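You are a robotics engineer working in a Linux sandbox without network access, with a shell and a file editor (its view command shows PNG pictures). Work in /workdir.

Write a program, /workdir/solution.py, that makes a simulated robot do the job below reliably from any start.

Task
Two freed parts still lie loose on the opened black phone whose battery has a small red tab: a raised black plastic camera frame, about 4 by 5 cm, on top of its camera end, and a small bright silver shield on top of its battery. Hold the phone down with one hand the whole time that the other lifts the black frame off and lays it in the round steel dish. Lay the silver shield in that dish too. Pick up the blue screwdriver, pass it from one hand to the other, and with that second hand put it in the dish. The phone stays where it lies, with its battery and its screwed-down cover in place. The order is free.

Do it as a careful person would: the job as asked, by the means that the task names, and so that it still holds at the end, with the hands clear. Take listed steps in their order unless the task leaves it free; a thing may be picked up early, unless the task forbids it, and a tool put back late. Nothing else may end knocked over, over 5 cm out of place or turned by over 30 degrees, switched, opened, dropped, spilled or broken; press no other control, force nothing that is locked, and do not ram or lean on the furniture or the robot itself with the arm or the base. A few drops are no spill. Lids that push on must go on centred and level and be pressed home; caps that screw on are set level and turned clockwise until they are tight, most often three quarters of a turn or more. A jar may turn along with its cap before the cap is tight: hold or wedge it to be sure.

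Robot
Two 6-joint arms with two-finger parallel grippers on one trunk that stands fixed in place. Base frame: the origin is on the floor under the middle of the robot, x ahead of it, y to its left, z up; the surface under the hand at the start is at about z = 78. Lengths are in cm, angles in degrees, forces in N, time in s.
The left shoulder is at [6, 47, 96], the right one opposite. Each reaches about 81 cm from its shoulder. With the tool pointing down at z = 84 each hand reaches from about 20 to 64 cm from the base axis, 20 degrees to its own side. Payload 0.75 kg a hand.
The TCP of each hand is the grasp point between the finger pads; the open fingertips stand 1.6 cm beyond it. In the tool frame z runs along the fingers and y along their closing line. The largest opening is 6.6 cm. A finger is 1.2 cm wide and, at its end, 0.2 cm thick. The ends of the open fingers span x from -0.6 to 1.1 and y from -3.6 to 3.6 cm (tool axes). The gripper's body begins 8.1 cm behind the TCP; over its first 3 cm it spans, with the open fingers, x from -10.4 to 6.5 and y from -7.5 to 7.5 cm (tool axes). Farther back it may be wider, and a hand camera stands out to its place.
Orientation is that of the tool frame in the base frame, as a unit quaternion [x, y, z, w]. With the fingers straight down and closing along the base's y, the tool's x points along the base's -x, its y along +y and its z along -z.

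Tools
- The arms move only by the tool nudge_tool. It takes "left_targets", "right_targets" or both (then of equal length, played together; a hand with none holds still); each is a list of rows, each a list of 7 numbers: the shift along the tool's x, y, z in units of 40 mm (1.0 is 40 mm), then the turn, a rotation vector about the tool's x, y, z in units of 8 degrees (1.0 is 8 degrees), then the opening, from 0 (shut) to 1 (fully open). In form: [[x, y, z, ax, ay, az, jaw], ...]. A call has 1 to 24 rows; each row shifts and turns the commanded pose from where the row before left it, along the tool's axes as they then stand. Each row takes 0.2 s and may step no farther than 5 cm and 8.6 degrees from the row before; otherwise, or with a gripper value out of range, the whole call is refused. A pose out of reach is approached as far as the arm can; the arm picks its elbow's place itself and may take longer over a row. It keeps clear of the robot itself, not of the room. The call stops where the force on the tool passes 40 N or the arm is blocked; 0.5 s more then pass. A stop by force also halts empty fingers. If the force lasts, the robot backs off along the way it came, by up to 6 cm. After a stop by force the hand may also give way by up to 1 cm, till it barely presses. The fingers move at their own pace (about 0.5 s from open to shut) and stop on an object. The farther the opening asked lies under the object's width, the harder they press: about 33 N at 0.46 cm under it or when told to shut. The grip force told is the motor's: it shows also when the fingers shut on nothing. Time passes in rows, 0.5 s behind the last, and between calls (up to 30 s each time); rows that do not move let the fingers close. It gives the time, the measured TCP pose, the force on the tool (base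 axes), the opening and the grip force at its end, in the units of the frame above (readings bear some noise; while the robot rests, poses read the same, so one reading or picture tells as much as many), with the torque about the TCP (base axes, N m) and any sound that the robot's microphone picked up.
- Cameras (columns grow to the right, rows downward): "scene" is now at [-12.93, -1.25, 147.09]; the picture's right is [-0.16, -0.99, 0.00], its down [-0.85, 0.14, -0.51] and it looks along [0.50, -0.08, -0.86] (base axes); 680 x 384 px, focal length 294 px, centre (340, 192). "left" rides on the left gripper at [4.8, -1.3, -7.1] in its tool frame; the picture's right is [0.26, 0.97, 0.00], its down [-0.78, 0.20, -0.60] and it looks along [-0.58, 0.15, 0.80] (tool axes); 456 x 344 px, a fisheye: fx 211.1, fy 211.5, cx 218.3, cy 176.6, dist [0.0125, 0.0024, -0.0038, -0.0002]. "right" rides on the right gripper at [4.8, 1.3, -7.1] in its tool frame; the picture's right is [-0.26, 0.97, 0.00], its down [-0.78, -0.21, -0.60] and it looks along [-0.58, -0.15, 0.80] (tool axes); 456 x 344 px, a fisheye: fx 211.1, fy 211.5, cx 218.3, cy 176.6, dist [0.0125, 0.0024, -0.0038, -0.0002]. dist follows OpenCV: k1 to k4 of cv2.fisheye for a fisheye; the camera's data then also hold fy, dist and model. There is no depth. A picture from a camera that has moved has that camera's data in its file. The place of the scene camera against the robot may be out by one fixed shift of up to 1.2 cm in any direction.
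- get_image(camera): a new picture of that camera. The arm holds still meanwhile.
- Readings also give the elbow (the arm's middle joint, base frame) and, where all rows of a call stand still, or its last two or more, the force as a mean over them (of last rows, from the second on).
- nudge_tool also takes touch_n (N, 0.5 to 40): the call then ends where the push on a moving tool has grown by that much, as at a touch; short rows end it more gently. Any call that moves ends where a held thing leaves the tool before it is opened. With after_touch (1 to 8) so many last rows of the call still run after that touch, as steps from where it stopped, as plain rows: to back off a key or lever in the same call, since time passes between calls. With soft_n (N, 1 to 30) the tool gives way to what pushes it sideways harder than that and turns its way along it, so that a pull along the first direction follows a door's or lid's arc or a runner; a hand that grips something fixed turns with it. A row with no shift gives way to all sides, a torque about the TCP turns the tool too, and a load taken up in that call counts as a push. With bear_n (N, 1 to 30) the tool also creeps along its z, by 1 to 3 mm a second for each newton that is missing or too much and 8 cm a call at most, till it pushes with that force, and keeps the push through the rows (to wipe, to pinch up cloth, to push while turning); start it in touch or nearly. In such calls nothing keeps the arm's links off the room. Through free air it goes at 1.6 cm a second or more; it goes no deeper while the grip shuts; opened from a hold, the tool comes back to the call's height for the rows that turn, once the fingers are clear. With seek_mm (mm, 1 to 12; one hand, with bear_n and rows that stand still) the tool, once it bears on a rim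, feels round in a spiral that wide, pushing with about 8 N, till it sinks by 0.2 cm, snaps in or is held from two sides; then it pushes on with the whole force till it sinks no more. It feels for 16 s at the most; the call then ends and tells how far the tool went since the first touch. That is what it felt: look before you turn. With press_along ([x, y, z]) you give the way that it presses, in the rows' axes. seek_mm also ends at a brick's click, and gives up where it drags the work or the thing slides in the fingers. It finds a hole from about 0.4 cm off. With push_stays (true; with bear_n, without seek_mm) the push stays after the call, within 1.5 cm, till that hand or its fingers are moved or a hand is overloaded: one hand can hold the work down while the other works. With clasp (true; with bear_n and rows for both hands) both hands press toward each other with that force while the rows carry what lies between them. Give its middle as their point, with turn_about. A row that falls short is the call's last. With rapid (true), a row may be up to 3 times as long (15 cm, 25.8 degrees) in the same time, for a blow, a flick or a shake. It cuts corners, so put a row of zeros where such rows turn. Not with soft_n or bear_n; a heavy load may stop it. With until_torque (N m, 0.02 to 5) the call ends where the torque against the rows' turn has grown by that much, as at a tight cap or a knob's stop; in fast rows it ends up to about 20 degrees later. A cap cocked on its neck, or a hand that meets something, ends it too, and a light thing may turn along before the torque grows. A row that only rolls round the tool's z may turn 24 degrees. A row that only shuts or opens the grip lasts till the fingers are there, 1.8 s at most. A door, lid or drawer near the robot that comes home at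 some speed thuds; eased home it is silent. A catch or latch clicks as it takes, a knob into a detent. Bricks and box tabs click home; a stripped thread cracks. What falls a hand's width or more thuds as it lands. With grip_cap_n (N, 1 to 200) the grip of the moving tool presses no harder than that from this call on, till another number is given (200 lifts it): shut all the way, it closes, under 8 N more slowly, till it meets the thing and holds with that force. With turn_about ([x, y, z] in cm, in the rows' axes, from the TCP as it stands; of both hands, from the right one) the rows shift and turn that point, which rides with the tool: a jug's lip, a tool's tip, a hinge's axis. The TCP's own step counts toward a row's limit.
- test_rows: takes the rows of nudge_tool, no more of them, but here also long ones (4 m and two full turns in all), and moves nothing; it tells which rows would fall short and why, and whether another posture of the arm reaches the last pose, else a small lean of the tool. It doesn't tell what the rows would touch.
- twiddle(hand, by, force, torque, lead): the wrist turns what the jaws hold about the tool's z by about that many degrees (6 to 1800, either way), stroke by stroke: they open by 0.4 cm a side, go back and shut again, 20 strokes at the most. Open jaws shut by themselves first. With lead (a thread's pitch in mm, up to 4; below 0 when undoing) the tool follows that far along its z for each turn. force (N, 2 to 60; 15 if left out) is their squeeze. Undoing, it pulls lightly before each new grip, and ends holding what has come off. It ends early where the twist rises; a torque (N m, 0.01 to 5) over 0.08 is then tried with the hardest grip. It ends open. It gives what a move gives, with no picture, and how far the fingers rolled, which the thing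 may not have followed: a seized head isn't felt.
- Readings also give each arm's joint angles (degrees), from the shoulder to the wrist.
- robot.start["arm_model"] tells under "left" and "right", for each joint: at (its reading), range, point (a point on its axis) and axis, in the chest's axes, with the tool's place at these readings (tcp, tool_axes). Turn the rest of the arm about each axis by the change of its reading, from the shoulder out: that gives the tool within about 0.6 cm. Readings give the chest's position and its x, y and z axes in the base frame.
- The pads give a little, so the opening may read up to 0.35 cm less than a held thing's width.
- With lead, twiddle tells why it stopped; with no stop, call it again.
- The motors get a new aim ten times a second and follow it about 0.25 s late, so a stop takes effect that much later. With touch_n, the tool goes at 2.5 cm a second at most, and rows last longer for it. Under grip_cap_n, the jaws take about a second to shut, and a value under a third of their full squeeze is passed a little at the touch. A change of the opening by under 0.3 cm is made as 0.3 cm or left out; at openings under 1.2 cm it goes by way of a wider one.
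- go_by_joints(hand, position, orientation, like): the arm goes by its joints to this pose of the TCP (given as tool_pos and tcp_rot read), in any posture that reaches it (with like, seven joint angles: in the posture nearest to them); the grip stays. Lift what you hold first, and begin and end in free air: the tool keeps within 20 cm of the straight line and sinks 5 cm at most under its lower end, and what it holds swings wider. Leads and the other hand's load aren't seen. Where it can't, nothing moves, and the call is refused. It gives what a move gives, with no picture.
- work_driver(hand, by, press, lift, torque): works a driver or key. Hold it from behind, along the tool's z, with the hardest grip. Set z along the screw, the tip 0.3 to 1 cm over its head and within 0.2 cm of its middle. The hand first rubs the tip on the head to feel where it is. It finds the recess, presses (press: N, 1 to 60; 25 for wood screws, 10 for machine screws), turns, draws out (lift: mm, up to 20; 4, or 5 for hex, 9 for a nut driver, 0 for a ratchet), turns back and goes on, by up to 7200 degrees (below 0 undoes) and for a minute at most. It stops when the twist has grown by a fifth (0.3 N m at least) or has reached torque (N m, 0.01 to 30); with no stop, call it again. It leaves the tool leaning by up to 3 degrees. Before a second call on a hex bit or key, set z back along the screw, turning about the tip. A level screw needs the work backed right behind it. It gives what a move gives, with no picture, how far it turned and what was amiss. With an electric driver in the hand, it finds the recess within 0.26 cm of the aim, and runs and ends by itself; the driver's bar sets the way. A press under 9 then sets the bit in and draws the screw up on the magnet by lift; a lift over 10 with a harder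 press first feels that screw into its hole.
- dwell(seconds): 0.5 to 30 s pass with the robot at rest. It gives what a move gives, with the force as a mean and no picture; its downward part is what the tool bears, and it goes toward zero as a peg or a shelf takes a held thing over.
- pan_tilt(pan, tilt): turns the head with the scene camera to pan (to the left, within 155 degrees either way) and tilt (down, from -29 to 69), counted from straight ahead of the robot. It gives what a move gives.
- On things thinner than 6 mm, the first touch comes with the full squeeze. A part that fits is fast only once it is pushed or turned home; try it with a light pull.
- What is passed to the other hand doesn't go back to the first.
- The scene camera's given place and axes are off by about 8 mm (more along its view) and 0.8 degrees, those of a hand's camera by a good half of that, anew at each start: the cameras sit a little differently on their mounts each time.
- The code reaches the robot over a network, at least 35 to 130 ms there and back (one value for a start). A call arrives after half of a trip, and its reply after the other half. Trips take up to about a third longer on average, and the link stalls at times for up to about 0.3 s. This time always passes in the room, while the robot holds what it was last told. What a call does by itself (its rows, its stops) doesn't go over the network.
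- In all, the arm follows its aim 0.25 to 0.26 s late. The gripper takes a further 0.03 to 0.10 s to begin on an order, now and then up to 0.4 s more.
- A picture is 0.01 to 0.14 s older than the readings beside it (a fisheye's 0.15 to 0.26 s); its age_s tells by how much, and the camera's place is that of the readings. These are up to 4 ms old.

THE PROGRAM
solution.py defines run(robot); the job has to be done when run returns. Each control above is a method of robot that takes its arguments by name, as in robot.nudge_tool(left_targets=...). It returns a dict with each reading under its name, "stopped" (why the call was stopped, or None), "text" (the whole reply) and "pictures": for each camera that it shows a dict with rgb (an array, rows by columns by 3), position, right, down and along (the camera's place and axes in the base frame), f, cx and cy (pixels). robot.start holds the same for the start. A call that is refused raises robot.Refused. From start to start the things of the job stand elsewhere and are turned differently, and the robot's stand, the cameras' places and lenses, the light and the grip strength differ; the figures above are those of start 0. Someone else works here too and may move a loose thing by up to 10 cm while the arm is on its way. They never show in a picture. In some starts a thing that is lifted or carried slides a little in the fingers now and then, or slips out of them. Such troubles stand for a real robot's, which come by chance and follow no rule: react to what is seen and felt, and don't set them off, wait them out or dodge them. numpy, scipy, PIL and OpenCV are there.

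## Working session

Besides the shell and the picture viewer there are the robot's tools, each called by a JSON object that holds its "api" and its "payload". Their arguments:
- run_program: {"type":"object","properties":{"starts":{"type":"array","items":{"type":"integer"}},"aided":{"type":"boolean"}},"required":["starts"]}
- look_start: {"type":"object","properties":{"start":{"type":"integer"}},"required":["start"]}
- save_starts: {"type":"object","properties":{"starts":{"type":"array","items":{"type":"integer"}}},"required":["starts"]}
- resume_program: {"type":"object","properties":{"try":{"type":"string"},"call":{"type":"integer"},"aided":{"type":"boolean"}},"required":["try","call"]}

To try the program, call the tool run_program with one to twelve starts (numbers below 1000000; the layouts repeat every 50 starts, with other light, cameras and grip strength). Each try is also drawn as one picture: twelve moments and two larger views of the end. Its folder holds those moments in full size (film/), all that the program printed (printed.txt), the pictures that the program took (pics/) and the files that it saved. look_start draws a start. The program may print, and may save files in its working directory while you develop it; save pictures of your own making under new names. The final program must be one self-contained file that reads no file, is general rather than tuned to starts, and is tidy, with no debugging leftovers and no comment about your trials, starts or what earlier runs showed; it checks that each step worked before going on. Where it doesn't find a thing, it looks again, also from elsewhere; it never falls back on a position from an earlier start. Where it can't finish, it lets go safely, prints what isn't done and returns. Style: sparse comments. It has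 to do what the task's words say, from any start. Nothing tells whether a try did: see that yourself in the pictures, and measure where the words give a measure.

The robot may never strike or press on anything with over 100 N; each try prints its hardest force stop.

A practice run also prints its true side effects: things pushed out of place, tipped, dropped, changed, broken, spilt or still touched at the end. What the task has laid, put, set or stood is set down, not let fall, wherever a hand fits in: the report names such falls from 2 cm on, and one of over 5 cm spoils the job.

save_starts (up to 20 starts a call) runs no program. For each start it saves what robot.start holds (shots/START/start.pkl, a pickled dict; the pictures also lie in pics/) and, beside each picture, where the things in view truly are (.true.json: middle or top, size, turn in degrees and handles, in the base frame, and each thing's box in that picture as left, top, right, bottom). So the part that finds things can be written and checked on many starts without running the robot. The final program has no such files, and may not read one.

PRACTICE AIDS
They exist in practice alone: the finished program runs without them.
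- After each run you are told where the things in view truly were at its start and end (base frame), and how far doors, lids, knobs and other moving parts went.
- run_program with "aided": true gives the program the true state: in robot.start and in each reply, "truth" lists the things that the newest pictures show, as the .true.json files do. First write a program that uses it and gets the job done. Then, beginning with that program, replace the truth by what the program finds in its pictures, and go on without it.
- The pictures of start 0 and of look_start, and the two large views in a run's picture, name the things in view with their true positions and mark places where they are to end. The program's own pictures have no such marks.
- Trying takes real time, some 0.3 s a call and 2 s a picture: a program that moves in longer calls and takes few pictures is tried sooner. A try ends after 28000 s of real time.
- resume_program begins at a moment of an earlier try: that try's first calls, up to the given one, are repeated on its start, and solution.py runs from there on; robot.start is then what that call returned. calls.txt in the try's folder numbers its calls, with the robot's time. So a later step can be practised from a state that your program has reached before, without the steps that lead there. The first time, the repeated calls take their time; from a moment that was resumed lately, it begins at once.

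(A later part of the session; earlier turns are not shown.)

```bash
cd /workdir && cat src/40_job.py
```

```text
# ---------------------------------------------------------------- the job

BENCH_MIDDLE = pose((42, 0, PHONE_TOP))
CARRY_LEVEL = RIM_LEVEL + 1.8
HOLDING_FORCE = 4
ATTEMPTS = 14


class Job:
    def __init__(self, robot):
        self.robot = robot
        self.arms = left, right = Arm(robot, 'left'), Arm(robot, 'right')
        left.partner, right.partner = right, left
        self.bench = Bench()
        self.holder = self.taker = None
        self.anchored = False

    # ------------------------------------------------------------ getting about

    def travel(self, arm, target):
        """Back out, then up, across and down, high enough to clear everything."""
        arm.back_out()
        points, other = arm.points(), arm.partner.space()
        for level in CARRY_LEVEL + np.array([0, 2, 5, 9, 14]):
            over = [raised(end, max(0, level - apply(end, points)[:, 2].min())) for end in (arm.pose, target)]
            if self.bench.dish is None or all(self.bench.room(step, points, other) > 0.7 for step in arm.path(*over, 2)):
                return arm.move(*over, target)
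        raise Trouble(f'no free way for the {arm.name} hand')

    def park(self, arm):
        rest = pose((28, 30 * arm.side, 100), hand_axes())
        if gap(arm.pose, rest)[0] > 5:
            self.travel(arm, rest)

    def make_room(self, arm):
        if arm.partner is not self.holder:
            self.park(arm.partner)

    # ------------------------------------------------------------ looking

    def overviews(self):
        for arm in self.arms:
            self.park(arm)
        for pan, tilt in ((0, 50), (-12, 56), (12, 44)):
            self.robot.pan_tilt(pan=pan, tilt=tilt)
            view = View(self.robot.get_image(camera='scene')['pictures']['scene'])
            keep('scene', view)  # DEBUG
            yield view

    def survey(self):
        bench = self.bench
        for view in self.overviews():
            phone, _ = search_phone(view, BENCH_MIDDLE, 24, range(-180, 180, 6))
            phone, phone_quality = search_phone(view, phone, 1, range(-5, 6))
            dish, dish_quality = search_dish(view, BENCH_MIDDLE[:3, 3], 30)
            say('survey', phone[:3, 3], heading(phone[:3, 0]), phone_quality, dish, dish_quality)  # DEBUG
            if min(phone_quality, dish_quality) > 0.55:
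                bench.phone, bench.dish = phone, dish
                bench.frame.guess, bench.shield.guess = apply(phone, [(*FRAME_SEAT, 0), (*SHIELD_SEAT, 0)])
                return
        raise Trouble('the phone or the dish was not found')

    def survey_driver(self):
        bench = self.bench
        for view in self.overviews():
            found, score = bench.driver.match(view, bench.phone, 30, range(0, 180, 10), 0.25, functools.partial(bench.backdrop, bench.driver))
            say('survey driver', found[:3, 3], score, verdict(bench, bench.driver, found))  # DEBUG
            if score > 1:
                return found[:3, 3]
        return bench.free_spot()

    def look(self, arm):
        view = arm.look()
        for part in hand_parts(arm.partner.opening):
            hide(view, apply(arm.partner.pose, part), 5)
        return view

    def fix_on_phone(self, arm, view):
        """Correct the arm's pose by the phone's markings, or the phone's if that is not where it was."""
        bench = self.bench
        for reach, yaws in ((4, range(-12, 13, 4)), (12, range(-45, 46, 5))):
            camera, quality = align_phone(view, search_phone(view, bench.phone, reach, yaws)[0])
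            say('phone quality', round(quality, 2))  # DEBUG
            if quality > 0.8:
                break
        else:
            return False
        hand = camera @ inv(arm.mount)
        turned = heading((arm.pose @ inv(bench.phone @ hand))[:3, 0])
        if abs(turned) > 12:
            bench.phone = bench.phone @ pose(axes=turn('z', turned))
        offset = (arm.place - apply(bench.phone, hand[:3, 3])) * FLAT
        if not self.anchored or across(offset - arm.slip) > 3.5:
            bench.phone = shifted(bench.phone, offset)
            if not self.anchored and across(offset) < 4.5:
                bench.move_dish(bench.dish + offset)
            self.anchored = True
        old = arm.pose  # DEBUG
        arm.correct(bench.phone @ hand)
        say('fix', arm.name, 'shift', arm.place - old[:3, 3], twist(old, arm.pose), 'slip', arm.slip, 'at', hand[:3, 3], 'phone', bench.phone[:2, 3])  # DEBUG
        return True

    def fix_on_dish(self, arm, view):
        """Correct the arm's height and lean by the dish's rim, and the dish's place by the arm."""
        for reach, least in ((3, 0.55), (14, 0.7)):
            dish, match = search_dish(view, self.bench.dish, reach)
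            camera, quality = align_dish(view, dish)
            hand = camera @ inv(arm.mount)
            say('dish quality', round(match, 2), round(quality, 2), 'dz', round(hand[2, 3] - arm.place[2], 2), twist(arm.pose, hand))  # DEBUG
            if min(match, quality) > least and abs(hand[2, 3] - arm.place[2]) < 2 and gap(hand, arm.pose)[1] < 8:
                break
        else:
            return False
        offset = (arm.place - hand[:3, 3]) * FLAT
        self.bench.move_dish(dish + offset)
        arm.correct(shifted(hand, offset))
        say('fix', arm.name, 'slip', arm.slip, 'dish', self.bench.dish)  # DEBUG
        return True

    def observe(self, arm, landmark=None):
        """A picture, with the arm's pose corrected by whatever is near, or None if it lacks a given landmark."""
        view = self.look(arm)
        if arm.load:
            hide(view, apply(arm.pose @ arm.held, arm.load.body), 5)
        if landmark:
            if not landmark(arm, view):
                return None
        else:
            if across(arm.place - self.bench.phone[:3, 3]) < 16 and not self.bench.in_dish(arm.place):
                self.fix_on_phone(arm, view)
                view.camera = arm.pose @ arm.mount
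            if across(arm.place - self.bench.dish) < 11:
                self.fix_on_dish(arm, view)
        view.camera = arm.pose @ arm.mount
        return view

    def hover(self, arm, landmark, target):
        """Go to target(), which depends on a landmark, until a look from there confirms it."""
        for _ in range(4):
            self.travel(arm, target())
            if not self.observe(arm, landmark):
                self.travel(arm, shifted(arm.pose, (-5, 0, 8)))
                self.observe(arm, landmark)
            elif across(target()[:3, 3] - arm.place) < 2.5:
                return
        raise Trouble(f'the {arm.name} hand lost sight of the phone or the dish')

    def visit(self, arm, spot):
        hand = self.bench.viewpoint(arm, spot)
        if hand is not None:
            self.travel(arm, hand)
            return self.observe(arm)

    def find(self, arm, thing):
        """Look where it should be, then round about until it is seen beyond doubt."""
        bench, guess = self.bench, thing.guess
        spots = [guess, bench.dish, bench.phone[:3, 3], *(guess + turn('z', np.arange(0, 360, 90)) @ (9, 0, 0))]
        arm.set_jaw(MAX_OPENING)
        thing.pose, sightings = None, []
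        for spot in sorted(spots, key=lambda spot: across(spot - guess)):
            view = self.visit(arm, spot)
            if view:
                sightings.append(bench.search(view, thing, spot, 7.5))
                if sightings[-1].score > thing.sure_score:
                    break
        if not thing.spotted(best_of(sightings)):
            if thing is bench.driver:
                thing.guess = None
            raise Trouble(f'the {thing.name} was not found')

    # ------------------------------------------------------------ holding the phone

    def hold_phone(self, arm):
        bench = self.bench
        _, hand = bench.holding(arm)
        if hand is None:
            raise Trouble('there is no room to hold the phone')
        hold = inv(bench.phone) @ hand
        say('hold', arm.name, hold[:3, 3], angles(hand), arm.joints(hand))  # DEBUG
        arm.set_jaw(MAX_OPENING)
        self.hover(arm, self.fix_on_phone, lambda: raised(bench.phone @ hold, 6))
        arm.exit = arm.pose
        arm.move(raised(bench.phone @ hold, 2.5))
        if not self.observe(arm, self.fix_on_phone) or across(arm.place - apply(bench.phone, hold[:3, 3])) > 2:
            raise Trouble('the phone has moved')
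        arm.set_jaw(0, 15)
        arm.settle(raised(bench.phone @ hold, 1.2))
        arm.exit = raised(arm.pose, 2)
        arm.touch_down(bench.phone @ hold)
        arm.keep_pressing(HOLDING_FORCE)
        if gap(arm.pose, bench.phone @ hold)[0] > 0.9:
            raise Trouble('the fingertips are not on the phone')
        self.holder = arm

    def release_phone(self):
        arm, self.holder = self.holder, None
        if arm:
            self.park(arm)

    # ------------------------------------------------------------ picking up

    def pickers(self, thing):
        """The arms that may pick a thing up, the handier first."""
        def stretch(arm):
            layer = arm.partner if thing is self.bench.driver else arm
            return (0.75 * max(0, across(thing.guess - arm.shoulder) - 50) ** 2
                    + max(0, across(self.bench.dish - layer.shoulder) - 62) ** 2)

        if thing is self.bench.driver and self.taker:
            return [self.taker]
        return sorted(self.arms, key=lambda arm: np.inf if arm is self.holder else stretch(arm))

    def choose_grasp(self, arm, thing):
        bench = self.bench
        if thing is bench.driver and not self.taker:
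            takings = bench.taking(arm.partner)
            cost, grasp = bench.picking(arm, thing, thing.giving_grips, lambda held, _: bench.meeting(arm, held, takings)[0])
        else:
            cost, grasp = bench.picking(arm, thing, thing.grips, lambda held, width: bench.laying(arm, thing, held, width + 0.7)[0])
        say('grasp', arm.name, thing.name, round(cost, 1), grasp)  # DEBUG
        return grasp if np.isfinite(cost) else None

    def fetch(self, thing):
        """Find a thing and pick it up. Gives the arm that holds it, or None if it has fallen into the dish."""
        bench = self.bench
        if thing.guess is None:
            thing.guess = self.survey_driver()
        for arm in self.pickers(thing):
            if arm is self.holder:
                self.release_phone()
            self.make_room(arm)
            self.find(arm, thing)
            if bench.in_dish(thing.guess) and (self.taker or thing is not bench.driver):
                return None
            if thing is bench.frame and not self.holder:
                self.visit(arm, bench.dish)
                self.hold_phone(arm.partner)
            grasp = self.choose_grasp(arm, thing)
            if grasp:
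                self.pick(arm, thing, grasp)
                return arm
        raise Trouble(f'neither hand can take the {thing.name} where it lies')

    def pick(self, arm, thing, grasp):
        bench = self.bench

        def short_of(distance):
            return shifted(bench.pinch(thing, grasp)[0], grasp.way_out * distance)

        def look_again(reach):
            if not thing.spotted(bench.track(self.observe(arm), thing, thing.pose, reach)):
                raise Trouble(f'the {thing.name} is no longer where it was')

        thing.tried[grasp.x, grasp.yaw % 180] += 1
        arm.jaw = grasp.opening
        self.travel(arm, short_of(6))
        look_again(2.5)
        arm.exit = short_of(6)
        arm.move(short_of(2.5), step=1.5)
        look_again(1.2)
        arm.settle(short_of(1.3))
        look_again(0.8)
        arm.jaw = min(grasp.opening, grasp.width + thing.play)
        arm.settle(short_of(1.1), 0.2)
        arm.touch_down(short_of(0))
        self.look(arm)  # DEBUG
        held = inv(arm.pose) @ thing.pose
        arm.grasp(thing, pose(held[:3, 3] * [1, 0, 1], held[:3, :3]), grasp.width)
        arm.exit = shifted(arm.pose, grasp.way_out * 6)
        arm.back_out()

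    # ------------------------------------------------------------ handing over

    def sight_driver(self, arm, guess, leeway):
        found, quality = self.bench.driver.align(self.look(arm), guess, leeway * np.array([1, 1, 1, 5, 5]))
        say('driver from', arm.name, 'moved', (inv(guess) @ found)[:3, 3], twist(guess, found), 'quality', round(quality, 2), 'in hand', (inv(arm.pose) @ found)[:3, 3], verdict(self.bench, self.bench.driver, found))  # DEBUG
        if quality < 0.55:
            raise Unseen(f'the {arm.name} hand does not see the screwdriver')
        return found

    def hand_over(self, giver):
        bench, taker = self.bench, giver.partner
        _, driver, grip = bench.meeting(giver, giver.held, bench.taking(taker))
        if grip is None:
            raise Trouble('the hands cannot meet')
        say('meeting', driver[:3, 3], angles(driver @ inv(giver.held)), angles(driver @ grip), grip[:3, 3], grip[:3, 2])  # DEBUG
        self.travel(giver, driver @ inv(giver.held))
        driver = giver.pose @ giver.held
        taker.set_jaw(4)
        self.travel(taker, backed(driver @ grip, 7))
        taker.exit = taker.pose
        for distance, leeway in ((4, 1.5), (2, 0.6), (0, 0.3)):
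            driver = self.sight_driver(taker, driver, leeway)
            taker.settle(backed(driver @ grip, distance))
        driver = self.sight_driver(taker, driver, 0.3)
        taker.settle(driver @ grip, 0.2)
        taker.grasp(bench.driver, inv(taker.pose) @ driver, 1.0)
        giver.load, giver.exit, taker.exit = None, backed(giver.pose, 5), None
        self.taker = taker
        giver.set_jaw(3)
        self.park(giver)
        return taker

    # ------------------------------------------------------------ laying down

    def lay(self, arm):
        bench, thing, opening = self.bench, arm.load, arm.width + 0.7

        def plan():
            cost, hand = bench.laying(arm, thing, arm.held, opening)
            if hand is None:
                raise Trouble(f'the {arm.name} hand cannot reach into the dish')
            say('lay', round(cost, 1), angles(hand), (hand @ arm.held)[:3, 3] - bench.dish * FLAT, arm.joints(hand))  # DEBUG
            return hand

        over_dish = shifted(raised(plan(), 5.5), -bench.dish)
        self.hover(arm, self.fix_on_dish, lambda: shifted(over_dish, bench.dish))
        if thing is bench.driver:
            with contextlib.suppress(Unseen):
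                arm.held = inv(arm.pose) @ self.sight_driver(arm, arm.pose @ arm.held, 0.5)
        hand, dish = plan(), bench.dish
        arm.exit = raised(hand, 6)
        arm.move(raised(hand, 5.5), raised(hand, 2.5), step=1.2)
        if self.observe(arm, self.fix_on_dish) and across(bench.dish - dish) > 1.5:
            raise Trouble('the dish has moved')
        hand = shifted(hand, bench.dish - dish)
        arm.settle(raised(hand, 1.3))
        arm.move(raised(hand, -0.1), step=0.3, free=False)
        self.look(arm)  # DEBUG
        released = arm.pose @ arm.held
        arm.let_go()
        arm.set_jaw(opening)
        arm.exit = raised(arm.pose, 6)
        arm.back_out()
        if not thing.spotted(bench.track(self.observe(arm), thing, released, 2)):
            self.find(arm, thing)
        if not bench.in_dish(thing.guess):
            raise Trouble(f'the {thing.name} is not in the dish')

    def set_down(self, arm):
        """Leave a load on the bare bench."""
        hand = self.bench.leaving(arm)
        self.make_room(arm)
        self.travel(arm, raised(hand, 2))
        arm.move(hand, step=0.3, free=False)
        arm.let_go()
        arm.set_jaw(arm.width + 1.5)

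    # ------------------------------------------------------------ the whole

    def deliver(self, thing):
        """One go at getting a thing into the dish from wherever it is now."""
        if self.bench.phone is None:
            self.survey()
        arm = next((arm for arm in self.arms if arm.load is thing), None) or self.fetch(thing)
        if arm and thing is self.bench.driver and not self.taker:
            self.lay(self.hand_over(arm))
        elif arm:
            self.lay(arm)
        thing.laid = True

    def recover(self):
        """Get clear after a setback, and give up a grip that keeps leading to one."""
        self.arms[0].note(self.robot.dwell(seconds=1))
        for arm in self.arms:
            if arm is self.holder:
                arm.keep_pressing(HOLDING_FORCE)
            else:
                arm.back_out()
        for arm in self.arms:
            arm.setbacks += 1
            if arm.load and arm.setbacks > 3:
                self.set_down(arm)

    def tidy_up(self):
        for arm in self.arms:
            if arm.load:
                self.set_down(arm)
        self.release_phone()
        for arm in self.arms:
            self.park(arm)

    def persist(self, step, attempts):
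        for attempt in range(attempts):
            try:
                if attempt:
                    self.recover()
                return step()
            except Trouble as trouble:
                say('TROUBLE', trouble)  # DEBUG
                print(f'Trouble: {trouble}.')

    def run(self):
        for thing in self.bench.things:
            self.persist(functools.partial(self.deliver, thing), ATTEMPTS)
            self.persist(self.tidy_up, 3)
        left_over = [thing.name for thing in self.bench.things if not thing.laid]
        print('Not in the dish: ' + ', '.join(left_over) if left_over else 'All three things lie in the dish.')


def run(robot):
    Job(robot).run()
```

```bash
cd /workdir && cat src/10_fingers.py src/20_phone.py src/22_dish.py src/24_things.py; cat dev/debug.py dev/ed.py dev/show.py dev/sum.py build.sh
```

```text
# ---------------------------------------------------------------- the hand

# One finger, shut, in the tool's frame: its outline at the tip, and two convex parts.
FINGER_EDGES = [((1.48, 1.79, -2.0), (0.75, 0.24, 1.6), 14),
                ((0.75, 0.0, 1.6), (-0.2, 0.0, 1.62), 4),
                ((-0.2, 0.0, 1.62), (-2.27, 0.57, -4.0), 14)]
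FINGER_PARTS = [[(0.75, 0, 1.6), (-0.2, 0, 1.6), (0.75, 0.25, 1.6), (-0.2, 0.25, 1.6),
                 (1.9, 0.4, -3.9), (1.9, 2.6, -3.9), (-2.8, 0.7, -5.3), (-2.8, 2.0, -5.3)],
                [(1.9, 0.4, -3.7), (1.9, 2.6, -3.7), (2.7, 0.4, -4.4), (2.7, 2.6, -4.4),
                 (2.7, 0.4, -5.5), (2.7, 2.6, -5.5), (2.0, 0.6, -7.5), (2.0, 2.6, -7.5),
                 (-2.8, 0.7, -5.3), (-2.8, 0.7, -7.5)]]
# Rail, bracket, camera and motor, as spans along the tool's x, y and z.
HAND_BOXES = [((-2.4, 2.4), (-7.5, 7.5), (-11.1, -8.1)), ((-10.6, -2.5), (-2.2, 2.2), (-14, -9.5)),
              ((3.3, 6.5), (-2.9, 2.9), (-10, -7)), ((-3, 3), (-3, 3), (-22, -11))]


def filled(corners, count):
    """Points on all lines between the corners of a convex body."""
    corners = np.asarray(corners, float)
    a, b = np.triu_indices(len(corners), 1)
    share = np.linspace(0, 1, count)[:, None, None]
    return np.unique((corners[a] * share + corners[b] * (1 - share)).reshape(-1, 3).round(2), axis=0)


def box(*spans):
    return np.array(list(itertools.product(*spans)), float)


def finger_points(points, opening, side):
    return (np.asarray(points, float) + [0, opening / 2, 0]) * [1, side, 1] - TIP


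def hand_parts(opening):
    return [*(finger_points(part, opening, side) for side in (1, -1) for part in FINGER_PARTS),
            *(box(*spans) - TIP for spans in HAND_BOXES)]


@functools.cache
def hand_points(opening):
    return np.concatenate([filled(part, 10) for part in hand_parts(opening)])


def hide(view, corners, margin=3):
    """Take a convex body out of the free part of a view."""
    points = filled(corners[ConvexHull(corners).vertices], 6)
    points = points[apply(inv(view.camera), points)[:, 2] > 0.3]
    if len(points):
        outline = cv2.convexHull(view.project(points).astype(np.int32))
        cv2.fillConvexPoly(view.free, outline, 0)
        cv2.polylines(view.free, [outline], True, 0, 2 * margin + 1)


def finger_outline(view, mount, opening):
    pixels, normals = [], []
    for side, (start, end, count) in itertools.product((1, -1), FINGER_EDGES):
        share = np.linspace(0, 1, count + 2)[1:-1, None]
        a, b = (view.project(finger_points(start + s * np.subtract(end, start), opening, side), mount)
                for s in (share, share + 0.01))
        pixels.append(a)
        normals.append(unit(b - a) @ [[0, side], [-side, 0]])
    return np.concatenate(pixels), np.concatenate(normals)


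def fit_mount(view, mount, opening):
    """The camera's true pose on the hand, from the outline of the open fingers, and the fit's quality."""
    red = blur(view.rgb[..., 0], 0.7)
    fits = []
    for start in itertools.product((0, -0.6, 0.6), repeat=2):
        guess = shifted(mount, (*start, 0))

        def moved(x):
            return pose(guess[:3, 3] + x[:3], small_move(x)[:3, :3] @ guess[:3, :3])

        x, quality = fit_outline(red, view.free, lambda x: finger_outline(view, moved(x), opening),
                                 np.array([1, 1, 1, 0.4, 0.4, 0.4]), (22, 10, 4), 0.06)
        fits.append((quality * (gap(moved(x), mount)[0] < 1.8), moved(x)))
        if fits[-1][0] > 0.9:
            break
    return max(fits, key=lambda fit: fit[0])[::-1]


# ---------------------------------------------------------------- the phone

# The phone's frame lies in the middle of its top face, with x toward the camera end.
PHONE_TOP = TABLE + 0.7
PHONE_SHAPE = (0, 0, 7.33, 3.59, 0.9)
FRAME_SEAT = (4.93, -0.52)
FRAME_SHAPE = (0, 0, 2.85, 2.0, 0.8)
SHIELD_SEAT = (-1.44, -0.02)
SHIELD_SHAPE = (0, 0, 1.81, 0.9, 0)
# Brightness, then middle, half sizes and corner radius, in the order of painting.
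PHONE_PATCHES = [
    (0.80, *PHONE_SHAPE), (0.29, 0, 0, 7.15, 3.36, 0.75), (0.45, -7.3, -0.03, 0.2, 0.44, 0),
    (0.16, -0.92, 0, 3.92, 3.33, 0), (0.29, -0.92, 0, 3.72, 3.05, 0.2),
    (0.88, -6.03, 0.55, 0.44, 0.26, 0), (0.58, -5.28, -1.3, 0.22, 0.57, 0),
    (0.55, -3.92, 2.1, 0.39, 0.38, 0), (0.37, -3.85, -0.55, 0.16, 1.8, 0), (0.35, -1.05, 0.05, 1.12, 2.5, 0),
    (0.55, -1.26, 2.72, 0.43, 0.38, 0), (0.46, 0.7, 1.48, 0.19, 1.08, 0), (0.37, 1.2, 1.0, 0.12, 1.6, 0),
    (0.44, 1.85, 1.33, 0.18, 1.23, 0), (0.42, 1.53, -1.91, 0.77, 0.59, 0.3), (0.29, 1.53, -1.91, 0.62, 0.44, 0.2),
    (0.78, 1.5, -1.91, 0.4, 0.21, 0), (0.55, 2.7, -1.78, 0.23, 0.42, 0), (0.88, 4.14, -2.3, 0.89, 0.43, 0.2),
    (0.60, 6.8, -1.24, 0.38, 1.22, 0.1), (0.29, 6.85, -1.24, 0.28, 1.07, 0),
    (0.75, 6.43, 1.8, 0.56, 0.53, 0.2), (0.18, 6.48, 1.78, 0.27, 0.27, 0.27), (0.60, 3.87, 1.93, 0.1, 0.1, 0.1),
    *[(0.82, x, y, 0.16, 0.16, 0.16) for x, y in ((3.63, 3.08), (5.22, 3.08), (3.6, -3.1), (6.55, -3.1))],
    *[(value, -2.85, y, r, r, r) for y in (2.12, 1.07, -1.02, -2.08) for value, r in ((0.55, 0.37), (0.33, 0.28))]]
PHONE_TRACK = [(-6.5, 3.25), (-6.5, 1.35), (-6.95, 1.03), (-6.95, -0.02),
               (-6.27, -0.57), (-6.27, -1.8), (-6.82, -1.92), (-6.82, -3.25)]


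def outside(points, x, y, half_x, half_y, radius):
    """Signed distance from a rounded rectangle."""
    a, b = np.abs(points[..., 0] - x) - half_x + radius, np.abs(points[..., 1] - y) - half_y + radius
    return np.hypot(np.maximum(a, 0), np.maximum(b, 0)) + np.minimum(np.maximum(a, b), 0) - radius


def within(distance, cell):
    return ramp(distance, cell / 2, -cell / 2)


def draw_phone(points, cell, loose_parts=False):
    image = np.full(points.shape[:2], 0.52)
    patches = PHONE_PATCHES
    if loose_parts:
        patches = patches + [(0.26, *FRAME_SEAT, *FRAME_SHAPE[2:]), (0.85, *SHIELD_SEAT, *SHIELD_SHAPE[2:])]
    for value, *shape in patches:
        image += (value - image) * within(outside(points, *shape), cell)
    track = np.full(image.shape, np.inf)
    for a, b in zip(np.array(PHONE_TRACK), np.array(PHONE_TRACK[1:])):
        along = np.clip((points[..., :2] - a) @ (b - a) / ((b - a) @ (b - a)), 0, 1)
        track = np.minimum(track, norm(points[..., :2] - a - along[..., None] * (b - a), axis=-1))
    return (image + 0.025 / cell * np.clip(1 - track / cell, 0, 1)).astype(np.float32)


def search_phone(view, guess, reach, yaws):
    """The phone's rough pose near a guess, and the quality of the match."""
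    cell = 0.25
    template = blur(draw_phone(plane_grid(8, 4.5, cell), cell, True), 1)
    best = (guess, -1)
    for yaw in yaws:
        frame = guess @ pose(axes=turn('z', yaw))
        colour, seen = view.sample(apply(frame, plane_grid(8 + reach, 4.5 + reach, cell)))
        score = correlate(blur(colour.mean(2), 0.8), seen, template)
        _, value, _, (i, j) = cv2.minMaxLoc(score)
        if value > best[1]:
            best = (frame @ pose((i * cell - reach, j * cell - reach, 0)), value)
    return best


def align_phone(view, phone):
    """The camera's pose against the phone, fitted to its fixed markings, and the fit's quality."""
    camera = inv(phone) @ view.camera
    quality = 0
    for cell, sigma, hold in ((0.1, 0.4, 10), (0.1, 0.2, 1), (0.05, 0.09, 0.1)):
        points = plane_grid(7.8, 4.1, cell)
        model = draw_phone(points, cell)
        fixed = ((outside(points, *PHONE_SHAPE) < max(0.1, sigma))
                 & (outside(points, *FRAME_SEAT, *FRAME_SHAPE[2:]) > 0.3)
                 & (outside(points, *SHIELD_SEAT, *SHIELD_SHAPE[2:]) > 0.25))
        for _ in range(15):
            colour, seen = view.sample(points, camera)
            seen = seen * fixed
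            near, wide = (blur(seen, s / cell) + 1e-4 for s in (sigma, 4 * sigma + 0.2))
            use = (seen > 0.5) & (near > 0.6)
            if use.sum() * cell ** 2 < 12:
                return camera, 0
            a, b = (blur(image * seen, sigma / cell) / near - blur(image * seen, (4 * sigma + 0.2) / cell) / wide
                    for image in (colour.mean(2), model))
            quality = np.corrcoef(a[use], b[use])[0, 1]
            a *= b[use].std() / (a[use].std() * max(quality, 0.5) + 1e-6)
            gy, gx = (g[use] for g in np.gradient((a + b) / 2, cell))
            ray = points[use] - camera[:3, 3]
            slope = np.stack([gx, gy, -(gx * ray[:, 0] + gy * ray[:, 1]) / ray[:, 2]], 1)
            jacobian = np.hstack([slope, np.cross(points[use], slope)])
            error = (a - b)[use]
            weighted = jacobian.T / (1 + error ** 2 / (4 * np.mean(error ** 2)))
            normal = weighted @ jacobian
            damping = hold * 0.01 * np.trace(normal[:2, :2]) * np.diag([0, 0, 0.005, 1, 1, 0.1])
            step = np.linalg.lstsq(normal + damping, weighted @ error, rcond=None)[0]
            camera = pose(step[:3], Rotation.from_rotvec(step[3:]).as_matrix()) @ camera
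            if np.abs(step[:3]).max() < 0.003 and np.abs(step[3:]).max() < 4e-4:
                break
    return camera, quality


# ---------------------------------------------------------------- the dish

RIM_RADIUS, RIM_LEVEL = 7.2, TABLE + 4.3
FLOOR_RADIUS, FLOOR_LEVEL = 5.7, TABLE + 0.2


def steel(rgb):
    """1 where the colour is a light grey, 0 on wood and on dark things."""
    return ramp(contrast(rgb, 0, 2), 0.19, 0.06) * ramp(rgb[..., 2], 0.15, 0.3)


def search_dish(view, guess, reach):
    """The middle of the dish's rim near a guess, and the quality of the match."""
    cell = 0.25
    middle = np.array([*guess[:2], RIM_LEVEL])
    template = blur(norm(plane_grid(9, 9, cell), axis=-1) < RIM_RADIUS, 1.5)
    colour, seen = view.sample(middle + plane_grid(9 + reach, 9 + reach, cell))
    _, value, _, (i, j) = cv2.minMaxLoc(correlate(blur(steel(colour), 1), seen, template))
    return middle + (i * cell - reach, j * cell - reach, 0), value


def align_dish(view, dish):
    """The camera's pose, moved so that the rim fits the picture, and the fit's quality."""
    def moved(x):
        return pose(dish) @ small_move([*x, 0]) @ pose(-dish) @ view.camera

    def outline(x):
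        angles = np.linspace(0, 2 * np.pi, 90, endpoint=False)
        a, b = (view.project(dish + RIM_RADIUS * np.stack([np.cos(t), np.sin(t), 0 * t], 1), moved(x))
                for t in (angles, angles + 0.01))
        return a, unit(b - a) @ [[0, -1], [1, 0]]

    image = blur(steel(view.rgb), 1)
    x, quality = fit_outline(image, view.free, outline, np.array([3, 3, 1, 1, 1]), (14, 7, 4), 0.15)
    return moved(x), quality


def dish_inside(radius):
    """Height of the dish's floor and of its wall, which is thought to go on above the rim."""
    return FLOOR_LEVEL + np.maximum(radius - FLOOR_RADIUS, 0) * (RIM_LEVEL - FLOOR_LEVEL) / (RIM_RADIUS - FLOOR_RADIUS)


def dish_outline(radius, margin=0.45):
    """The height that a hand has to keep at a distance from the dish's middle."""
    return np.where(radius < RIM_RADIUS + margin, np.minimum(dish_inside(radius + margin), RIM_LEVEL + margin), PHONE_TOP + margin)


def dish_clearance(points, dish):
    wall = np.array([RIM_RADIUS - FLOOR_RADIUS, RIM_LEVEL - FLOOR_LEVEL])
    section = np.stack([across(points - dish) - FLOOR_RADIUS, points[:, 2] - FLOOR_LEVEL], 1)
    along = np.clip(section @ wall / (wall @ wall), 0, 1)
    return norm(section - along[:, None] * wall, axis=1).min()


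# ---------------------------------------------------------------- the loose things

def blueness(colour):
    return ramp(contrast(colour, 2, 1), 0.03, 0.13) * ramp(contrast(colour, 0, 1), -0.2, -0.1)


def darkness(colour):
    return ramp(colour.mean(-1), 0.5, 0.32) * ramp(contrast(colour, 0, 2), 0.2, 0.12) * (1 - blueness(colour))


def silveriness(colour):
    return np.maximum(colour[..., 2] - 1.5 * np.maximum(colour[..., 0] - colour[..., 2], 0), 0.3)


def standing_out(image, seen, cell):
    """1 just inside a bright patch's edge and -1 just outside it."""
    near, wide = (blur(image * seen, s / cell) / (blur(seen, s / cell) + 1e-4) for s in (0.06, 0.3))
    return np.tanh((near - wide) / 0.015)


class Thing:
    """Something that goes into the dish. Its frame lies in its middle, with x along its length.

    It is found by laying its weights over the evidence in a picture from above.
    Its grips are rows of: place along x, turn of the hand, width there, and a cost.
    """
    allowance_on_steel = 0

    def __init__(self):
        self.pose = self.guess = None
        self.laid = False
        self.tried = collections.Counter()

    def lies(self, where):
        self.pose, self.guess = where, where[:3, 3]

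    def spotted(self, sighting):
        """Take a sighting for the thing's pose, if it is good enough."""
        if sighting.score > self.least_score:
            self.lies(sighting.pose)
        return sighting.score > self.least_score

    def body(self):
        _, _, half_x, half_y, radius = self.shape
        x, y = half_x - 0.2 * radius, half_y - 0.2 * radius
        return filled(box((-x, x), (-y, y), (-self.thickness / 2, self.thickness / 2)), 5)

    def match(self, view, guess, reach, yaws, cell, backdrop):
        """The best pose near a guess and its score. backdrop(view, points) tells what else is there."""
        half, reach = cell * np.ceil(np.array([norm(self.body, axis=1).max() + 0.7, reach]) / cell)
        points = apply(guess, plane_grid(half + reach, half + reach, cell))
        colour, seen = view.sample(points)
        expected, usable = backdrop(view, points)
        seen = (seen * usable).astype(np.float32)
        evidence = (np.dstack(self.evidence(colour, seen, expected, cell)) * seen[..., None]).astype(np.float32)
        best = (guess, -np.inf)
        for yaw in yaws:
            weights = np.dstack(self.weights(plane_grid(half, half, cell) @ turn('z', yaw), cell))
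            score = cv2.matchTemplate(evidence, weights.astype(np.float32), cv2.TM_CCORR) * cell ** 2
            _, value, _, (i, j) = cv2.minMaxLoc(score)
            if value > best[1]:
                best = (guess @ pose((i * cell - reach, j * cell - reach, 0), turn('z', yaw)), value)
        return best


class Frame(Thing):
    name, shape, thickness, squeeze, play = 'black frame', FRAME_SHAPE, 0.4, 8, 1.2
    least_score, sure_score = 0.9, 1.7
    grips = [(0, 0, 4.0, 0), (-1, 0, 4.0, 0.4), (1, 0, 4.0, 0.4), (0, 90, 5.7, 1)]
    window, bar = (-0.37, 0, 1.02, 1.68, 0), (1.52, -1.3, 0.86, 0.2, 0)

    def evidence(self, colour, seen, expected, cell):
        dark, model = (blur(darkness(image), 0.08 / cell) for image in (colour, expected))
        return np.maximum(dark - model, 0), np.maximum(model - dark, 0), 1 - np.maximum(dark, model)

    def weights(self, points, cell):
        edge = outside(points, *self.shape)
        bar = within(outside(points, *self.bar), cell)
        solid = within(edge, cell) - within(outside(points, *self.window), cell)
        return 2 * solid - within(edge - 0.7, cell), 2 * bar, bar - solid


class Shield(Thing):
    name, shape, thickness, squeeze, play = 'silver shield', SHIELD_SHAPE, 0.1, 6, 0.9
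    least_score, sure_score, allowance_on_steel = 2.1, 3.2, 0.8
    grips = [(0, 0, 1.8, 0), (-0.7, 0, 1.8, 0.4), (0.7, 0, 1.8, 0.4), (0, 90, 3.6, 1)]

    def evidence(self, colour, seen, expected, cell):
        silver = silveriness(colour)
        return standing_out(silver, seen, cell), ramp(silver, 0.45, 0.32)

    def weights(self, points, cell):
        edge = outside(points, *self.shape[:4], 0.6)
        return 2 * within(edge, cell) - within(edge + 0.3, cell) - within(edge - 0.25, cell), -within(edge, cell)


class Driver(Thing):
    name, shape, thickness, squeeze, play = 'blue screwdriver', (0, 0, 4.15, 0.5, 0.5), 1.0, 20, 1.5
    least_score, sure_score = 2.5, 5
    giving_grips, grips = [(2.35, 0, 0.95, 0)], [(-2, 0, 1.0, 0), (-1, 0, 1.0, 0), (0.3, 0, 1.0, 0)]
    # The handle's radius along its length, the light ring on it, and the end of the shaft.
    profile = np.array([(-4.15, 0.3), (-3.9, 0.52), (0.3, 0.49), (1.05, 0.41), (2, 0.48), (2.9, 0.47), (4.15, 0.22)]).T
    ring, tip = -3.05, 7.05
    body = np.r_[box(np.linspace(-4.1, 3, 6), (-0.3, 0.3), (-0.5, 0.5)), box((5, 6, tip), [0], [0])]

    def evidence(self, colour, seen, expected, cell):
        return blueness(colour), standing_out(silveriness(colour), seen, cell)

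    def weights(self, points, cell):
        x, y = points[..., 0], np.abs(points[..., 1])
        edge = np.maximum(y - np.interp(x, *self.profile), np.abs(x) - self.shape[2])
        handle = within(edge, cell) * (1 - within(np.abs(x - self.ring) - 0.08, cell))
        shaft = within(np.maximum(self.shape[2] - x, x - self.tip), cell)
        return 2 * handle - within(edge - 0.6, cell), shaft * (2 * within(y - 0.12, cell) - within(y - 0.24, cell))

    def align(self, view, guess, leeway):
        """Its pose in the air, fitted to the handle's silhouette, and the share of that which agrees."""
        rows, columns = np.indices(view.free.shape)[:, ::2, ::2]
        rays = view.rays(np.dstack([columns, rows]))

        def off_axis(driver):
            eye, sight = apply(inv(driver), view.camera[:3, 3]), rays @ driver[:3, :3]
            depth = -(sight[..., 1:] @ eye[1:]) / ((sight[..., 1:] ** 2).sum(-1) + 1e-9)
            x = np.clip(eye[0] + depth * sight[..., 0], -3.65, 3.95)
            return norm(np.cross(x[..., None] * [1, 0, 0] - eye, sight), axis=-1) - np.interp(x, *self.profile)

        def moved(x):
            return guess @ small_move([*x[:3], 0, *x[3:]])

        usable = (view.free * (1 - darkness(view.rgb)))[::2, ::2] * (off_axis(guess) < 3 * leeway[0] + 1)
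        blue = blueness(view.rgb)[::2, ::2] * usable
        x = np.zeros(5)
        for sigma in (10, 4, 1):
            def misfit(x):
                error = blur(within(off_axis(moved(x)), 0.15) * usable - blue, sigma)[::sigma, ::sigma]
                return np.r_[error.ravel() * sigma, x / leeway]

            x = least_squares(misfit, x, jac=functools.partial(slopes, misfit, leeway / 30), max_nfev=8).x
        drawn = (off_axis(moved(x)) < 0) * usable
        return moved(x), np.minimum(drawn, blue).sum() / max(np.maximum(drawn, blue * (off_axis(moved(x)) < 1)).sum(), 50)


def slopes(function, steps, x):
    here = function(x)
    return np.array([(function(x + step) - here) / step.sum() for step in np.diag(steps)]).T


import pickle
np.set_printoptions(precision=2, suppress=True, linewidth=250)
LOGF = []
KEPT = []
def say(*a):
    LOGF.append(' '.join(str(x) for x in a))
def keep(tag, view, arm=None):
    KEPT.append(dict(truth=dict(SPY.truth), tag=tag, picture=view.picture, camera=view.camera, line=len(LOGF), **({} if arm is None else dict(reading=arm.reading, pose=arm.pose, mount=arm.mount, opening=arm.opening))))
    say('pic', len(KEPT) - 1, tag)
def angles(h):
    e=Rotation.from_matrix(h[:3,:3]).as_euler('ZXY',degrees=True); return np.array([e[0],(180-e[2]+180)%360-180,e[1]]).round().astype(int)
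def verdict(bench, thing, guess):
    t = SPY.truth.get({'black frame': 'camera frame', 'silver shield': 'shield can'}.get(thing.name, thing.name))
    ref = SPY.truth.get('steel parts dish' if bench.in_dish(guess[:3, 3]) else 'opened phone')
    if not t or not ref: return ''
    mine = apply(guess, (1.45 * (thing is bench.driver), 0, 0)) - FLAT * (bench.dish if bench.in_dish(guess[:3, 3]) else bench.phone[:3, 3])
    return 'ERR %s yaw %d (tilt %s)' % (mine - (t['centre'] - FLAT * ref['centre']), (heading(guess[:3, 0]) - t['yaw'] - 90 * (-1 if thing is bench.driver else 1) + 90) % 360 - 90, t['tilt'])
class Spy:
    def __init__(s, robot): s.r = robot; s.n = 0; s.truth = {}; s.up(robot.start)
    def up(s, r):
        for t in r.get('truth') or []: s.truth[t['name']] = t
    def __getattr__(s, k):
        f = getattr(s.r, k)
        if k in ('start', 'Refused'): return f
        def g(**a):
            r = f(**a); s.n += 1; s.up(r); s.last = r
            ex = [l for l in r['text'].split('\n') if not l.startswith(('left_', 'right_', 'time', 'chest', 'head pan', 'taken', 'left joints', 'right joints', 'truth'))]
            if ex: say('   [call %d]' % s.n, k, ' / '.join(ex)[:300])
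            return r
        return g
_run = run
def run(robot):
    global SPY
    SPY = Spy(robot)
    global say
    def say(*a): LOGF.append('%3d ' % SPY.n + ' '.join(str(x) for x in a))
    try:
        _run(SPY)
    finally:
        open('log.txt', 'w').write('\n'.join(LOGF) + '\n')
        pickle.dump(KEPT, open('kept.pkl', 'wb'))
import os; os.chdir('/workdir')
def sub(f,a,b):
    f='src/'+[x for x in os.listdir('src') if x.startswith(f)][0]
    s=open(f).read(); assert s.count(a)==1,(f,a,s.count(a)); open(f,'w').write(s.replace(a,b))
def cut(f,a,b,new):
    f='src/'+[x for x in os.listdir('src') if x.startswith(f)][0]
    s=open(f).read(); assert s.count(a)==1,(f,a,s.count(a)); i=s.index(a); j=s.index(b,i+1) if b else len(s); open(f,'w').write(s[:i]+new+s[j:])
import sys,pickle,cv2,numpy as np
sys.path.append('/workdir'); from mont import mont
run=sys.argv[1];K=pickle.load(open(f'/workdir/runs/{run}/kept.pkl','rb'));cols=int(sys.argv[2]);sc=float(sys.argv[3])
ims=[]
for i in (map(int,sys.argv[4:]) if sys.argv[4:] else range(len(K))):
    im=K[i]['picture']['rgb'][...,::-1].copy();cv2.putText(im,f"{i} {K[i]['tag']}",(3,14),0,.5,(0,255,0),1);ims.append(im)
mont(ims,'/workdir/v/a.png',cols,sc)
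import pickle,glob,sys,numpy as np
for f in sorted(sum((glob.glob(f'/workdir/runs/{p}*/kept.pkl') for p in sys.argv[1:]),[])):
    K=pickle.load(open(f,'rb')); T=K[-1]['truth']
    if not T: continue
    d=np.array(T['steel parts dish']['centre'])
    print(f.split('/')[-2],[(round(float(np.hypot(*(T[n]['centre']-d)[:2])),1),T[n]['centre'][2]) for n in ('camera frame','shield can','blue screwdriver')])
#!/bin/bash
# build.sh [experiment.py] : debug build;  build.sh final : without debugging lines
cd /workdir
if [ "$1" = final ]; then cat src/*.py | grep -v '# DEBUG$' > solution.py
else cat src/*.py $1 dev/debug.py > solution.py; fi
python3 -m py_compile solution.py
```

```bash
cd /workdir && ls runs/029_start11 runs/029_start11/pics | head -80; grep -n "" runs/029_start11/log.txt | sed -n '/meeting/,$p' | cut -c1-230 | head -90
```

```text
runs/029_start11:
calls.txt
film
film.png
kept.pkl
log.txt
pics
printed.txt
solution.py

runs/029_start11/pics:
000_left.json
000_left.png
000_right.json
000_right.png
000_scene.json
000_scene.png
005_scene.json
005_scene.png
010_right.json
010_right.png
014_right.json
014_right.png
020_left.json
020_left.png
023_left.json
023_left.png
034_right.json
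034_right.png
037_right.json
037_right.png
041_right.json
041_right.png
047_right.json
047_right.png
055_right.json
055_right.png
058_right.json
058_right.png
063_right.json
063_right.png
068_right.json
068_right.png
078_right.json
078_right.png
082_right.json
082_right.png
085_right.json
085_right.png
089_right.json
089_right.png
094_right.json
094_right.png
102_right.json
102_right.png
105_right.json
105_right.png
110_right.json
110_right.png
114_right.json
114_right.png
118_scene.json
118_scene.png
122_left.json
122_left.png
128_right.json
128_right.png
133_right.json
133_right.png
136_right.json
136_right.png
139_right.json
139_right.png
146_right.json
146_right.png
158_left.json
158_left.png
162_left.json
162_left.png
165_left.json
167:123 meeting [ 36.89 -11.02  87.  ] [-62 -39  26] [-29  21 -26] [-2.26 -0.45 -0.26] [ 0.82 -0.5  -0.29]
168:126 move right to [ 38.17 -11.86  85.48] off [-0.16 -0.14  0.11] 0.3 F [2.71 1.19 4.63] w 0.84 effort 0.02
169:127 jaw left 4 3.99
170:128 move left to [34.12 -6.07 93.7 ] off [-0.04  0.06 -0.28] 0.6 F [-8.17 13.96 -0.7 ] w 3.99 effort 0.01
171:130 pic 29 left
172:130 driver from left moved [-0.24 -1.02 -0.46] [ 0.   -0.15  0.85] quality 0.89 in hand [-0.84 -0.33  8.79] ERR [-0.49  0.28 -0.27] yaw 18 (tilt 42)
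173:131 move left to [33.48 -7.67 90.49] off [ 0.06 -0.03  0.09] 0.3 F [ 1.3  -0.89  5.59] w 3.99 effort 0.01
174:133 pic 30 left
175:133 driver from left moved [ 0.02 -0.06  0.08] [-0.    0.05 -0.1 ] quality 0.92 in hand [-1.69 -0.13  5.61] ERR [-0.53  0.19 -0.15] yaw 18 (tilt 42)
176:134 move left to [33.74 -8.83 88.84] off [-0.09  0.11 -0.1 ] 0.6 F [-10.64  20.     0.03] w 3.99 effort 0.01
177:136 pic 31 left
178:136 driver from left moved [0.01 0.02 0.1 ] [0.   0.2  0.02] quality 0.94 in hand [-1.92 -0.14  3.5 ] ERR [-0.52  0.13 -0.07] yaw 18 (tilt 42)
179:137 move left to [34.02 -9.96 87.26] off [ 0.02  0.04 -0.01] 0.4 F [-10.52  20.4    0.58] w 3.99 effort 0.01
180:139 pic 32 left
181:139 driver from left moved [-0.03 -0.01  0.06] [0.   0.13 0.06] quality 0.96 in hand [-1.71 -0.08  1.52] ERR [-0.54  0.1  -0.01] yaw 18 (tilt 42)
182:140 move left to [ 33.99 -10.    87.32] off [ 0.1   0.07 -0.06] 0.4 F [ 1.31 -1.5  -3.17] w 3.99 effort 0.01
183:142 jaw left 0 1.01
184:143 jaw right 3 3.04
185:144 move right to [ 37.95 -15.63  88.8 ] off [-0.09  0.03  0.27] 0.4 F [11.03  7.35 -6.09] w 3.04 effort 0.02
186:145 move right to [ 28. -30. 100.] off [-0.    0.02  0.36] 0.7 F [10.17  5.94  1.79] w 3.04 effort 0.02
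187:145 lay 7.8 [-47  40   0] [-0.68  0.73 80.64] [-46.99  72.19  33.14  -0.15  34.67   0.22]
188:146 move left to [54.9  -5.46 86.24] off [-0.18 -0.   -0.38] 0.8 F [-24.07  25.74  -0.27] w 1.01 effort 2.47
189:148 pic 33 left
190:148 dish quality 0.87 0.91 dz 0.43 [-0.85 -2.06  0.71]
191:148 fix left slip [-0.55 -0.2  -0.07] dish [56.46 -7.3  82.3 ]
192:150 pic 34 left
193:150 driver from left moved [ 0.09 -0.01 -0.12] [ 0.   0.2 -1. ] quality 0.95 in hand [-1.65 -0.04  1.65] ERR [ 0.08 -0.05  0.21] yaw 29 (tilt 61)
194:150 lay 7.2 [-47  40   0] [-0.68  0.73 80.63] [-47.06  69.3   38.79  -0.05  31.91   0.07]
195:151 move left to [54.21 -4.83 83.32] off [-0.08 -0.27 -0.  ] 0.3 F [ 0.66 -1.52  4.73] w 1.01 effort 1.74
196:153 pic 35 left
197:153 dish quality 0.93 0.91 dz 0.08 [-0.12 -0.29  0.1 ]
198:153 fix left slip [-0.55 -0.2   0.01] dish [56.4  -7.32 82.3 ]
199:154 move left to [54.15 -4.84 82.12] off [-0.03 -0.2   0.09] 0.3 F [ 5.13 -6.23  4.79] w 1.01 effort 1.72
200:155 move left to [54.15 -4.84 80.72] off [-0.07 -0.2   0.21] 0.5 F [ 3.59 -4.63  5.94] w 1.01 effort 1.66
201:157 pic 36 left
202:158 jaw left 1.71 1.71
203:159 move left to [54.04 -5.05 86.85] off [-0.13  0.13 -1.79] 1.5 F [-2.44  3.14 -9.08] w 1.71 effort 2.16
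204:161 pic 37 left
205:161 dish quality 0.84 0.9 dz -0.06 [ 0.19  0.12 -0.16]
206:161 fix left slip [-0.55 -0.2  -0.06] dish [56.44 -7.21 82.3 ]
207:161 track blue screwdriver [59.1  -7.42 84.  ] -33 up [ 0.33 -0.38] score 0.13 ERR [ 2.4  -2.06  5.58] yaw 5 (tilt 45)
208:162    [call 162] nudge_tool stops so far: 1, the hardest at 40 N / stopped in row 4 (left hand): the force on the tool passed its limit at 40 N (the readings are from after the stop); the commanded pose is now the measured on
209:162 TROUBLE stopped in row 4 (left hand): the force on the tool passed its limit at 40 N (the readings are from after the stop); the commanded pose is now the measured one
210:163    [call 163] dwell stops so far: 1, the hardest at 40 N
211:164    [call 164] nudge_tool stops so far: 1, the hardest at 40 N
212:164 jaw left 6.6 6.61
213:165    [call 165] nudge_tool stops so far: 1, the hardest at 40 N
214:165 move left to [52.24 -3.1  85.  ] off [-0.1   0.28 -0.46] 0.3 F [ 21.89 -21.97  -4.86] w 6.61 effort 0.27
215:166    [call 166] dwell stops so far: 1, the hardest at 40 N
216:167 pic 38 left
217:167 dish quality 0.87 0.84 dz 0.07 [-0.05  0.28  0.04]
218:167 fix left slip [-0.55 -0.2   0.01] dish [56.32 -7.13 82.3 ]
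219:167 track blue screwdriver [57.34 -5.97 80.03] -40 up [0.3  0.02] score 2.65 ERR [ 0.68 -0.83  1.57] yaw -1 (tilt 45)
220:167 track blue screwdriver [51.87 -0.89 78.5 ] 139 up [0. 0.] score 0.0 ERR [-7.82  6.17 -0.4 ] yaw 178 (tilt 45)
221:168    [call 168] nudge_tool stops so far: 1, the hardest at 40 N
222:168 move left to [53.04 -3.55 85.  ] off [-0.02  0.1   0.43] 0.7 F [-0.28  0.3   5.21] w 6.61 effort 0.23
223:169    [call 169] dwell stops so far: 1, the hardest at 40 N
224:170 pic 39 left
225:170 dish quality 0.83 0.82 dz -0.2 [-0.04  1.02  0.04]
226:170 fix left slip [-0.55 -0.2  -0.19] dish [56.57 -7.22 82.3 ]
227:170 track blue screwdriver [56.61 -5.14 79.07] -41 up [0.1 0. ] score 4.18 ERR [-0.27  0.04  0.31] yaw -1 (tilt 45)
228:170 track blue screwdriver [56.3  -5.42 81.14] 165 up [ 0.36 -0.35] score 0.13 ERR [-2.98  1.04  2.77] yaw 204 (tilt 45)
229:171    [call 171] nudge_tool stops so far: 1, the hardest at 40 N
230:171 move left to [54.15  3.57 85.  ] off [-0.03  0.   -0.03] 0.8 F [ 19.36 -18.    -5.81] w 6.61 effort 0.01
231:172    [call 172] dwell stops so far: 1, the hardest at 40 N
232:173 pic 40 left
233:173 track blue screwdriver [56.96 -5.23 78.8 ] -39 up [-0.02  0.37] score 2.23 ERR [ 0.11 -0.02 -0.13] yaw 0 (tilt 45)
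234:173 track blue screwdriver [52.42  0.05 78.5 ] 125 up [0. 0.] score 0.0 ERR [-7.    7.35 -0.4 ] yaw 164 (tilt 45)
235:174    [call 174] nudge_tool stops so far: 1, the hardest at 40 N
236:174 move left to [45.43 -5.18 85.  ] off [-0.07  0.37  0.03] 0.4 F [-15.39  19.89   1.03] w 6.61 effort 0.01
237:175    [call 175] dwell stops so far: 1, the hardest at 40 N
238:176 pic 41 left
239:176 phone quality 0
240:176 phone quality 0.11
241:176 track blue screwdriver [43.82 -0.97 79.01] 169 up [0.12 0.  ] score 0.0 ERR [-16.19   5.43   0.28] yaw 207 (tilt 45)
242:176 track blue screwdriver [41.04 -0.29 79.2 ] -25 up [0. 0.] score 0.0 ERR [-16.24   5.22   0.3 ] yaw 14 (tilt 45)
243:177    [call 177] nudge_tool stops so far: 1, the hardest at 40 N
244:177 move left to [34.82  1.67 85.  ] off [ 0.02  0.12 -0.13] 0.5 F [ 5.95 -9.11 -6.3 ] w 6.61 effort 0.0
245:178    [call 178] dwell stops so far: 1, the hardest at 40 N
246:179 pic 42 left
247:179 phone quality 0.96
248:179 fix left shift [ 0.16 -0.01 -0.07] [ 1.38 -1.5   0.46] slip [-0.39 -0.21 -0.26] at [-0.83  1.82  6.15] phone [35.89 -0.02]
249:179 track blue screwdriver [36.37  3.57 79.2 ] -178 up [0. 0.] score 1.09 ERR [-23.67   9.64   0.3 ] yaw 221 (tilt 45)
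250:179 track blue screwdriver [34.72  3.5  79.16] 2 up [-0.01 -0.37] score 1.13 ERR [-22.42   9.67   0.24] yaw 40 (tilt 45)
251:180    [call 180] nudge_tool stops so far: 1, the hardest at 40 N
252:180 move left to [ 28.  30. 100.] off [-0.19  0.09  0.36] 1.6 F [11.27 -9.65  3.58] w 6.61 effort 0.02
```

```bash
cd /workdir && export OMP_NUM_THREADS=1 && rm -f v/a.png && python3 dev/show.py 029_start11 3 1.0 34 35 36 37 38 39 && sed -n '155,166p' runs/029_start11/calls.txt | cut -c1-300; cat runs/029_start11/printed.txt | cut -c1-300
```

```text
155 272.3 s nudge_tool
156 273.4 s dwell
157 273.6 s get_image
158 275.6 s nudge_tool
159 278.2 s nudge_tool
160 279.3 s dwell
161 279.4 s get_image
162 281.4 s nudge_tool
163 283.0 s dwell
164 284.4 s nudge_tool
165 286.4 s nudge_tool
166 287.6 s dwell
Trouble: stopped in row 4 (left hand): the force on the tool passed its limit at 40 N (the readings are from after the stop); the commanded pose is now the measured one.
All three things lie in the dish.
```

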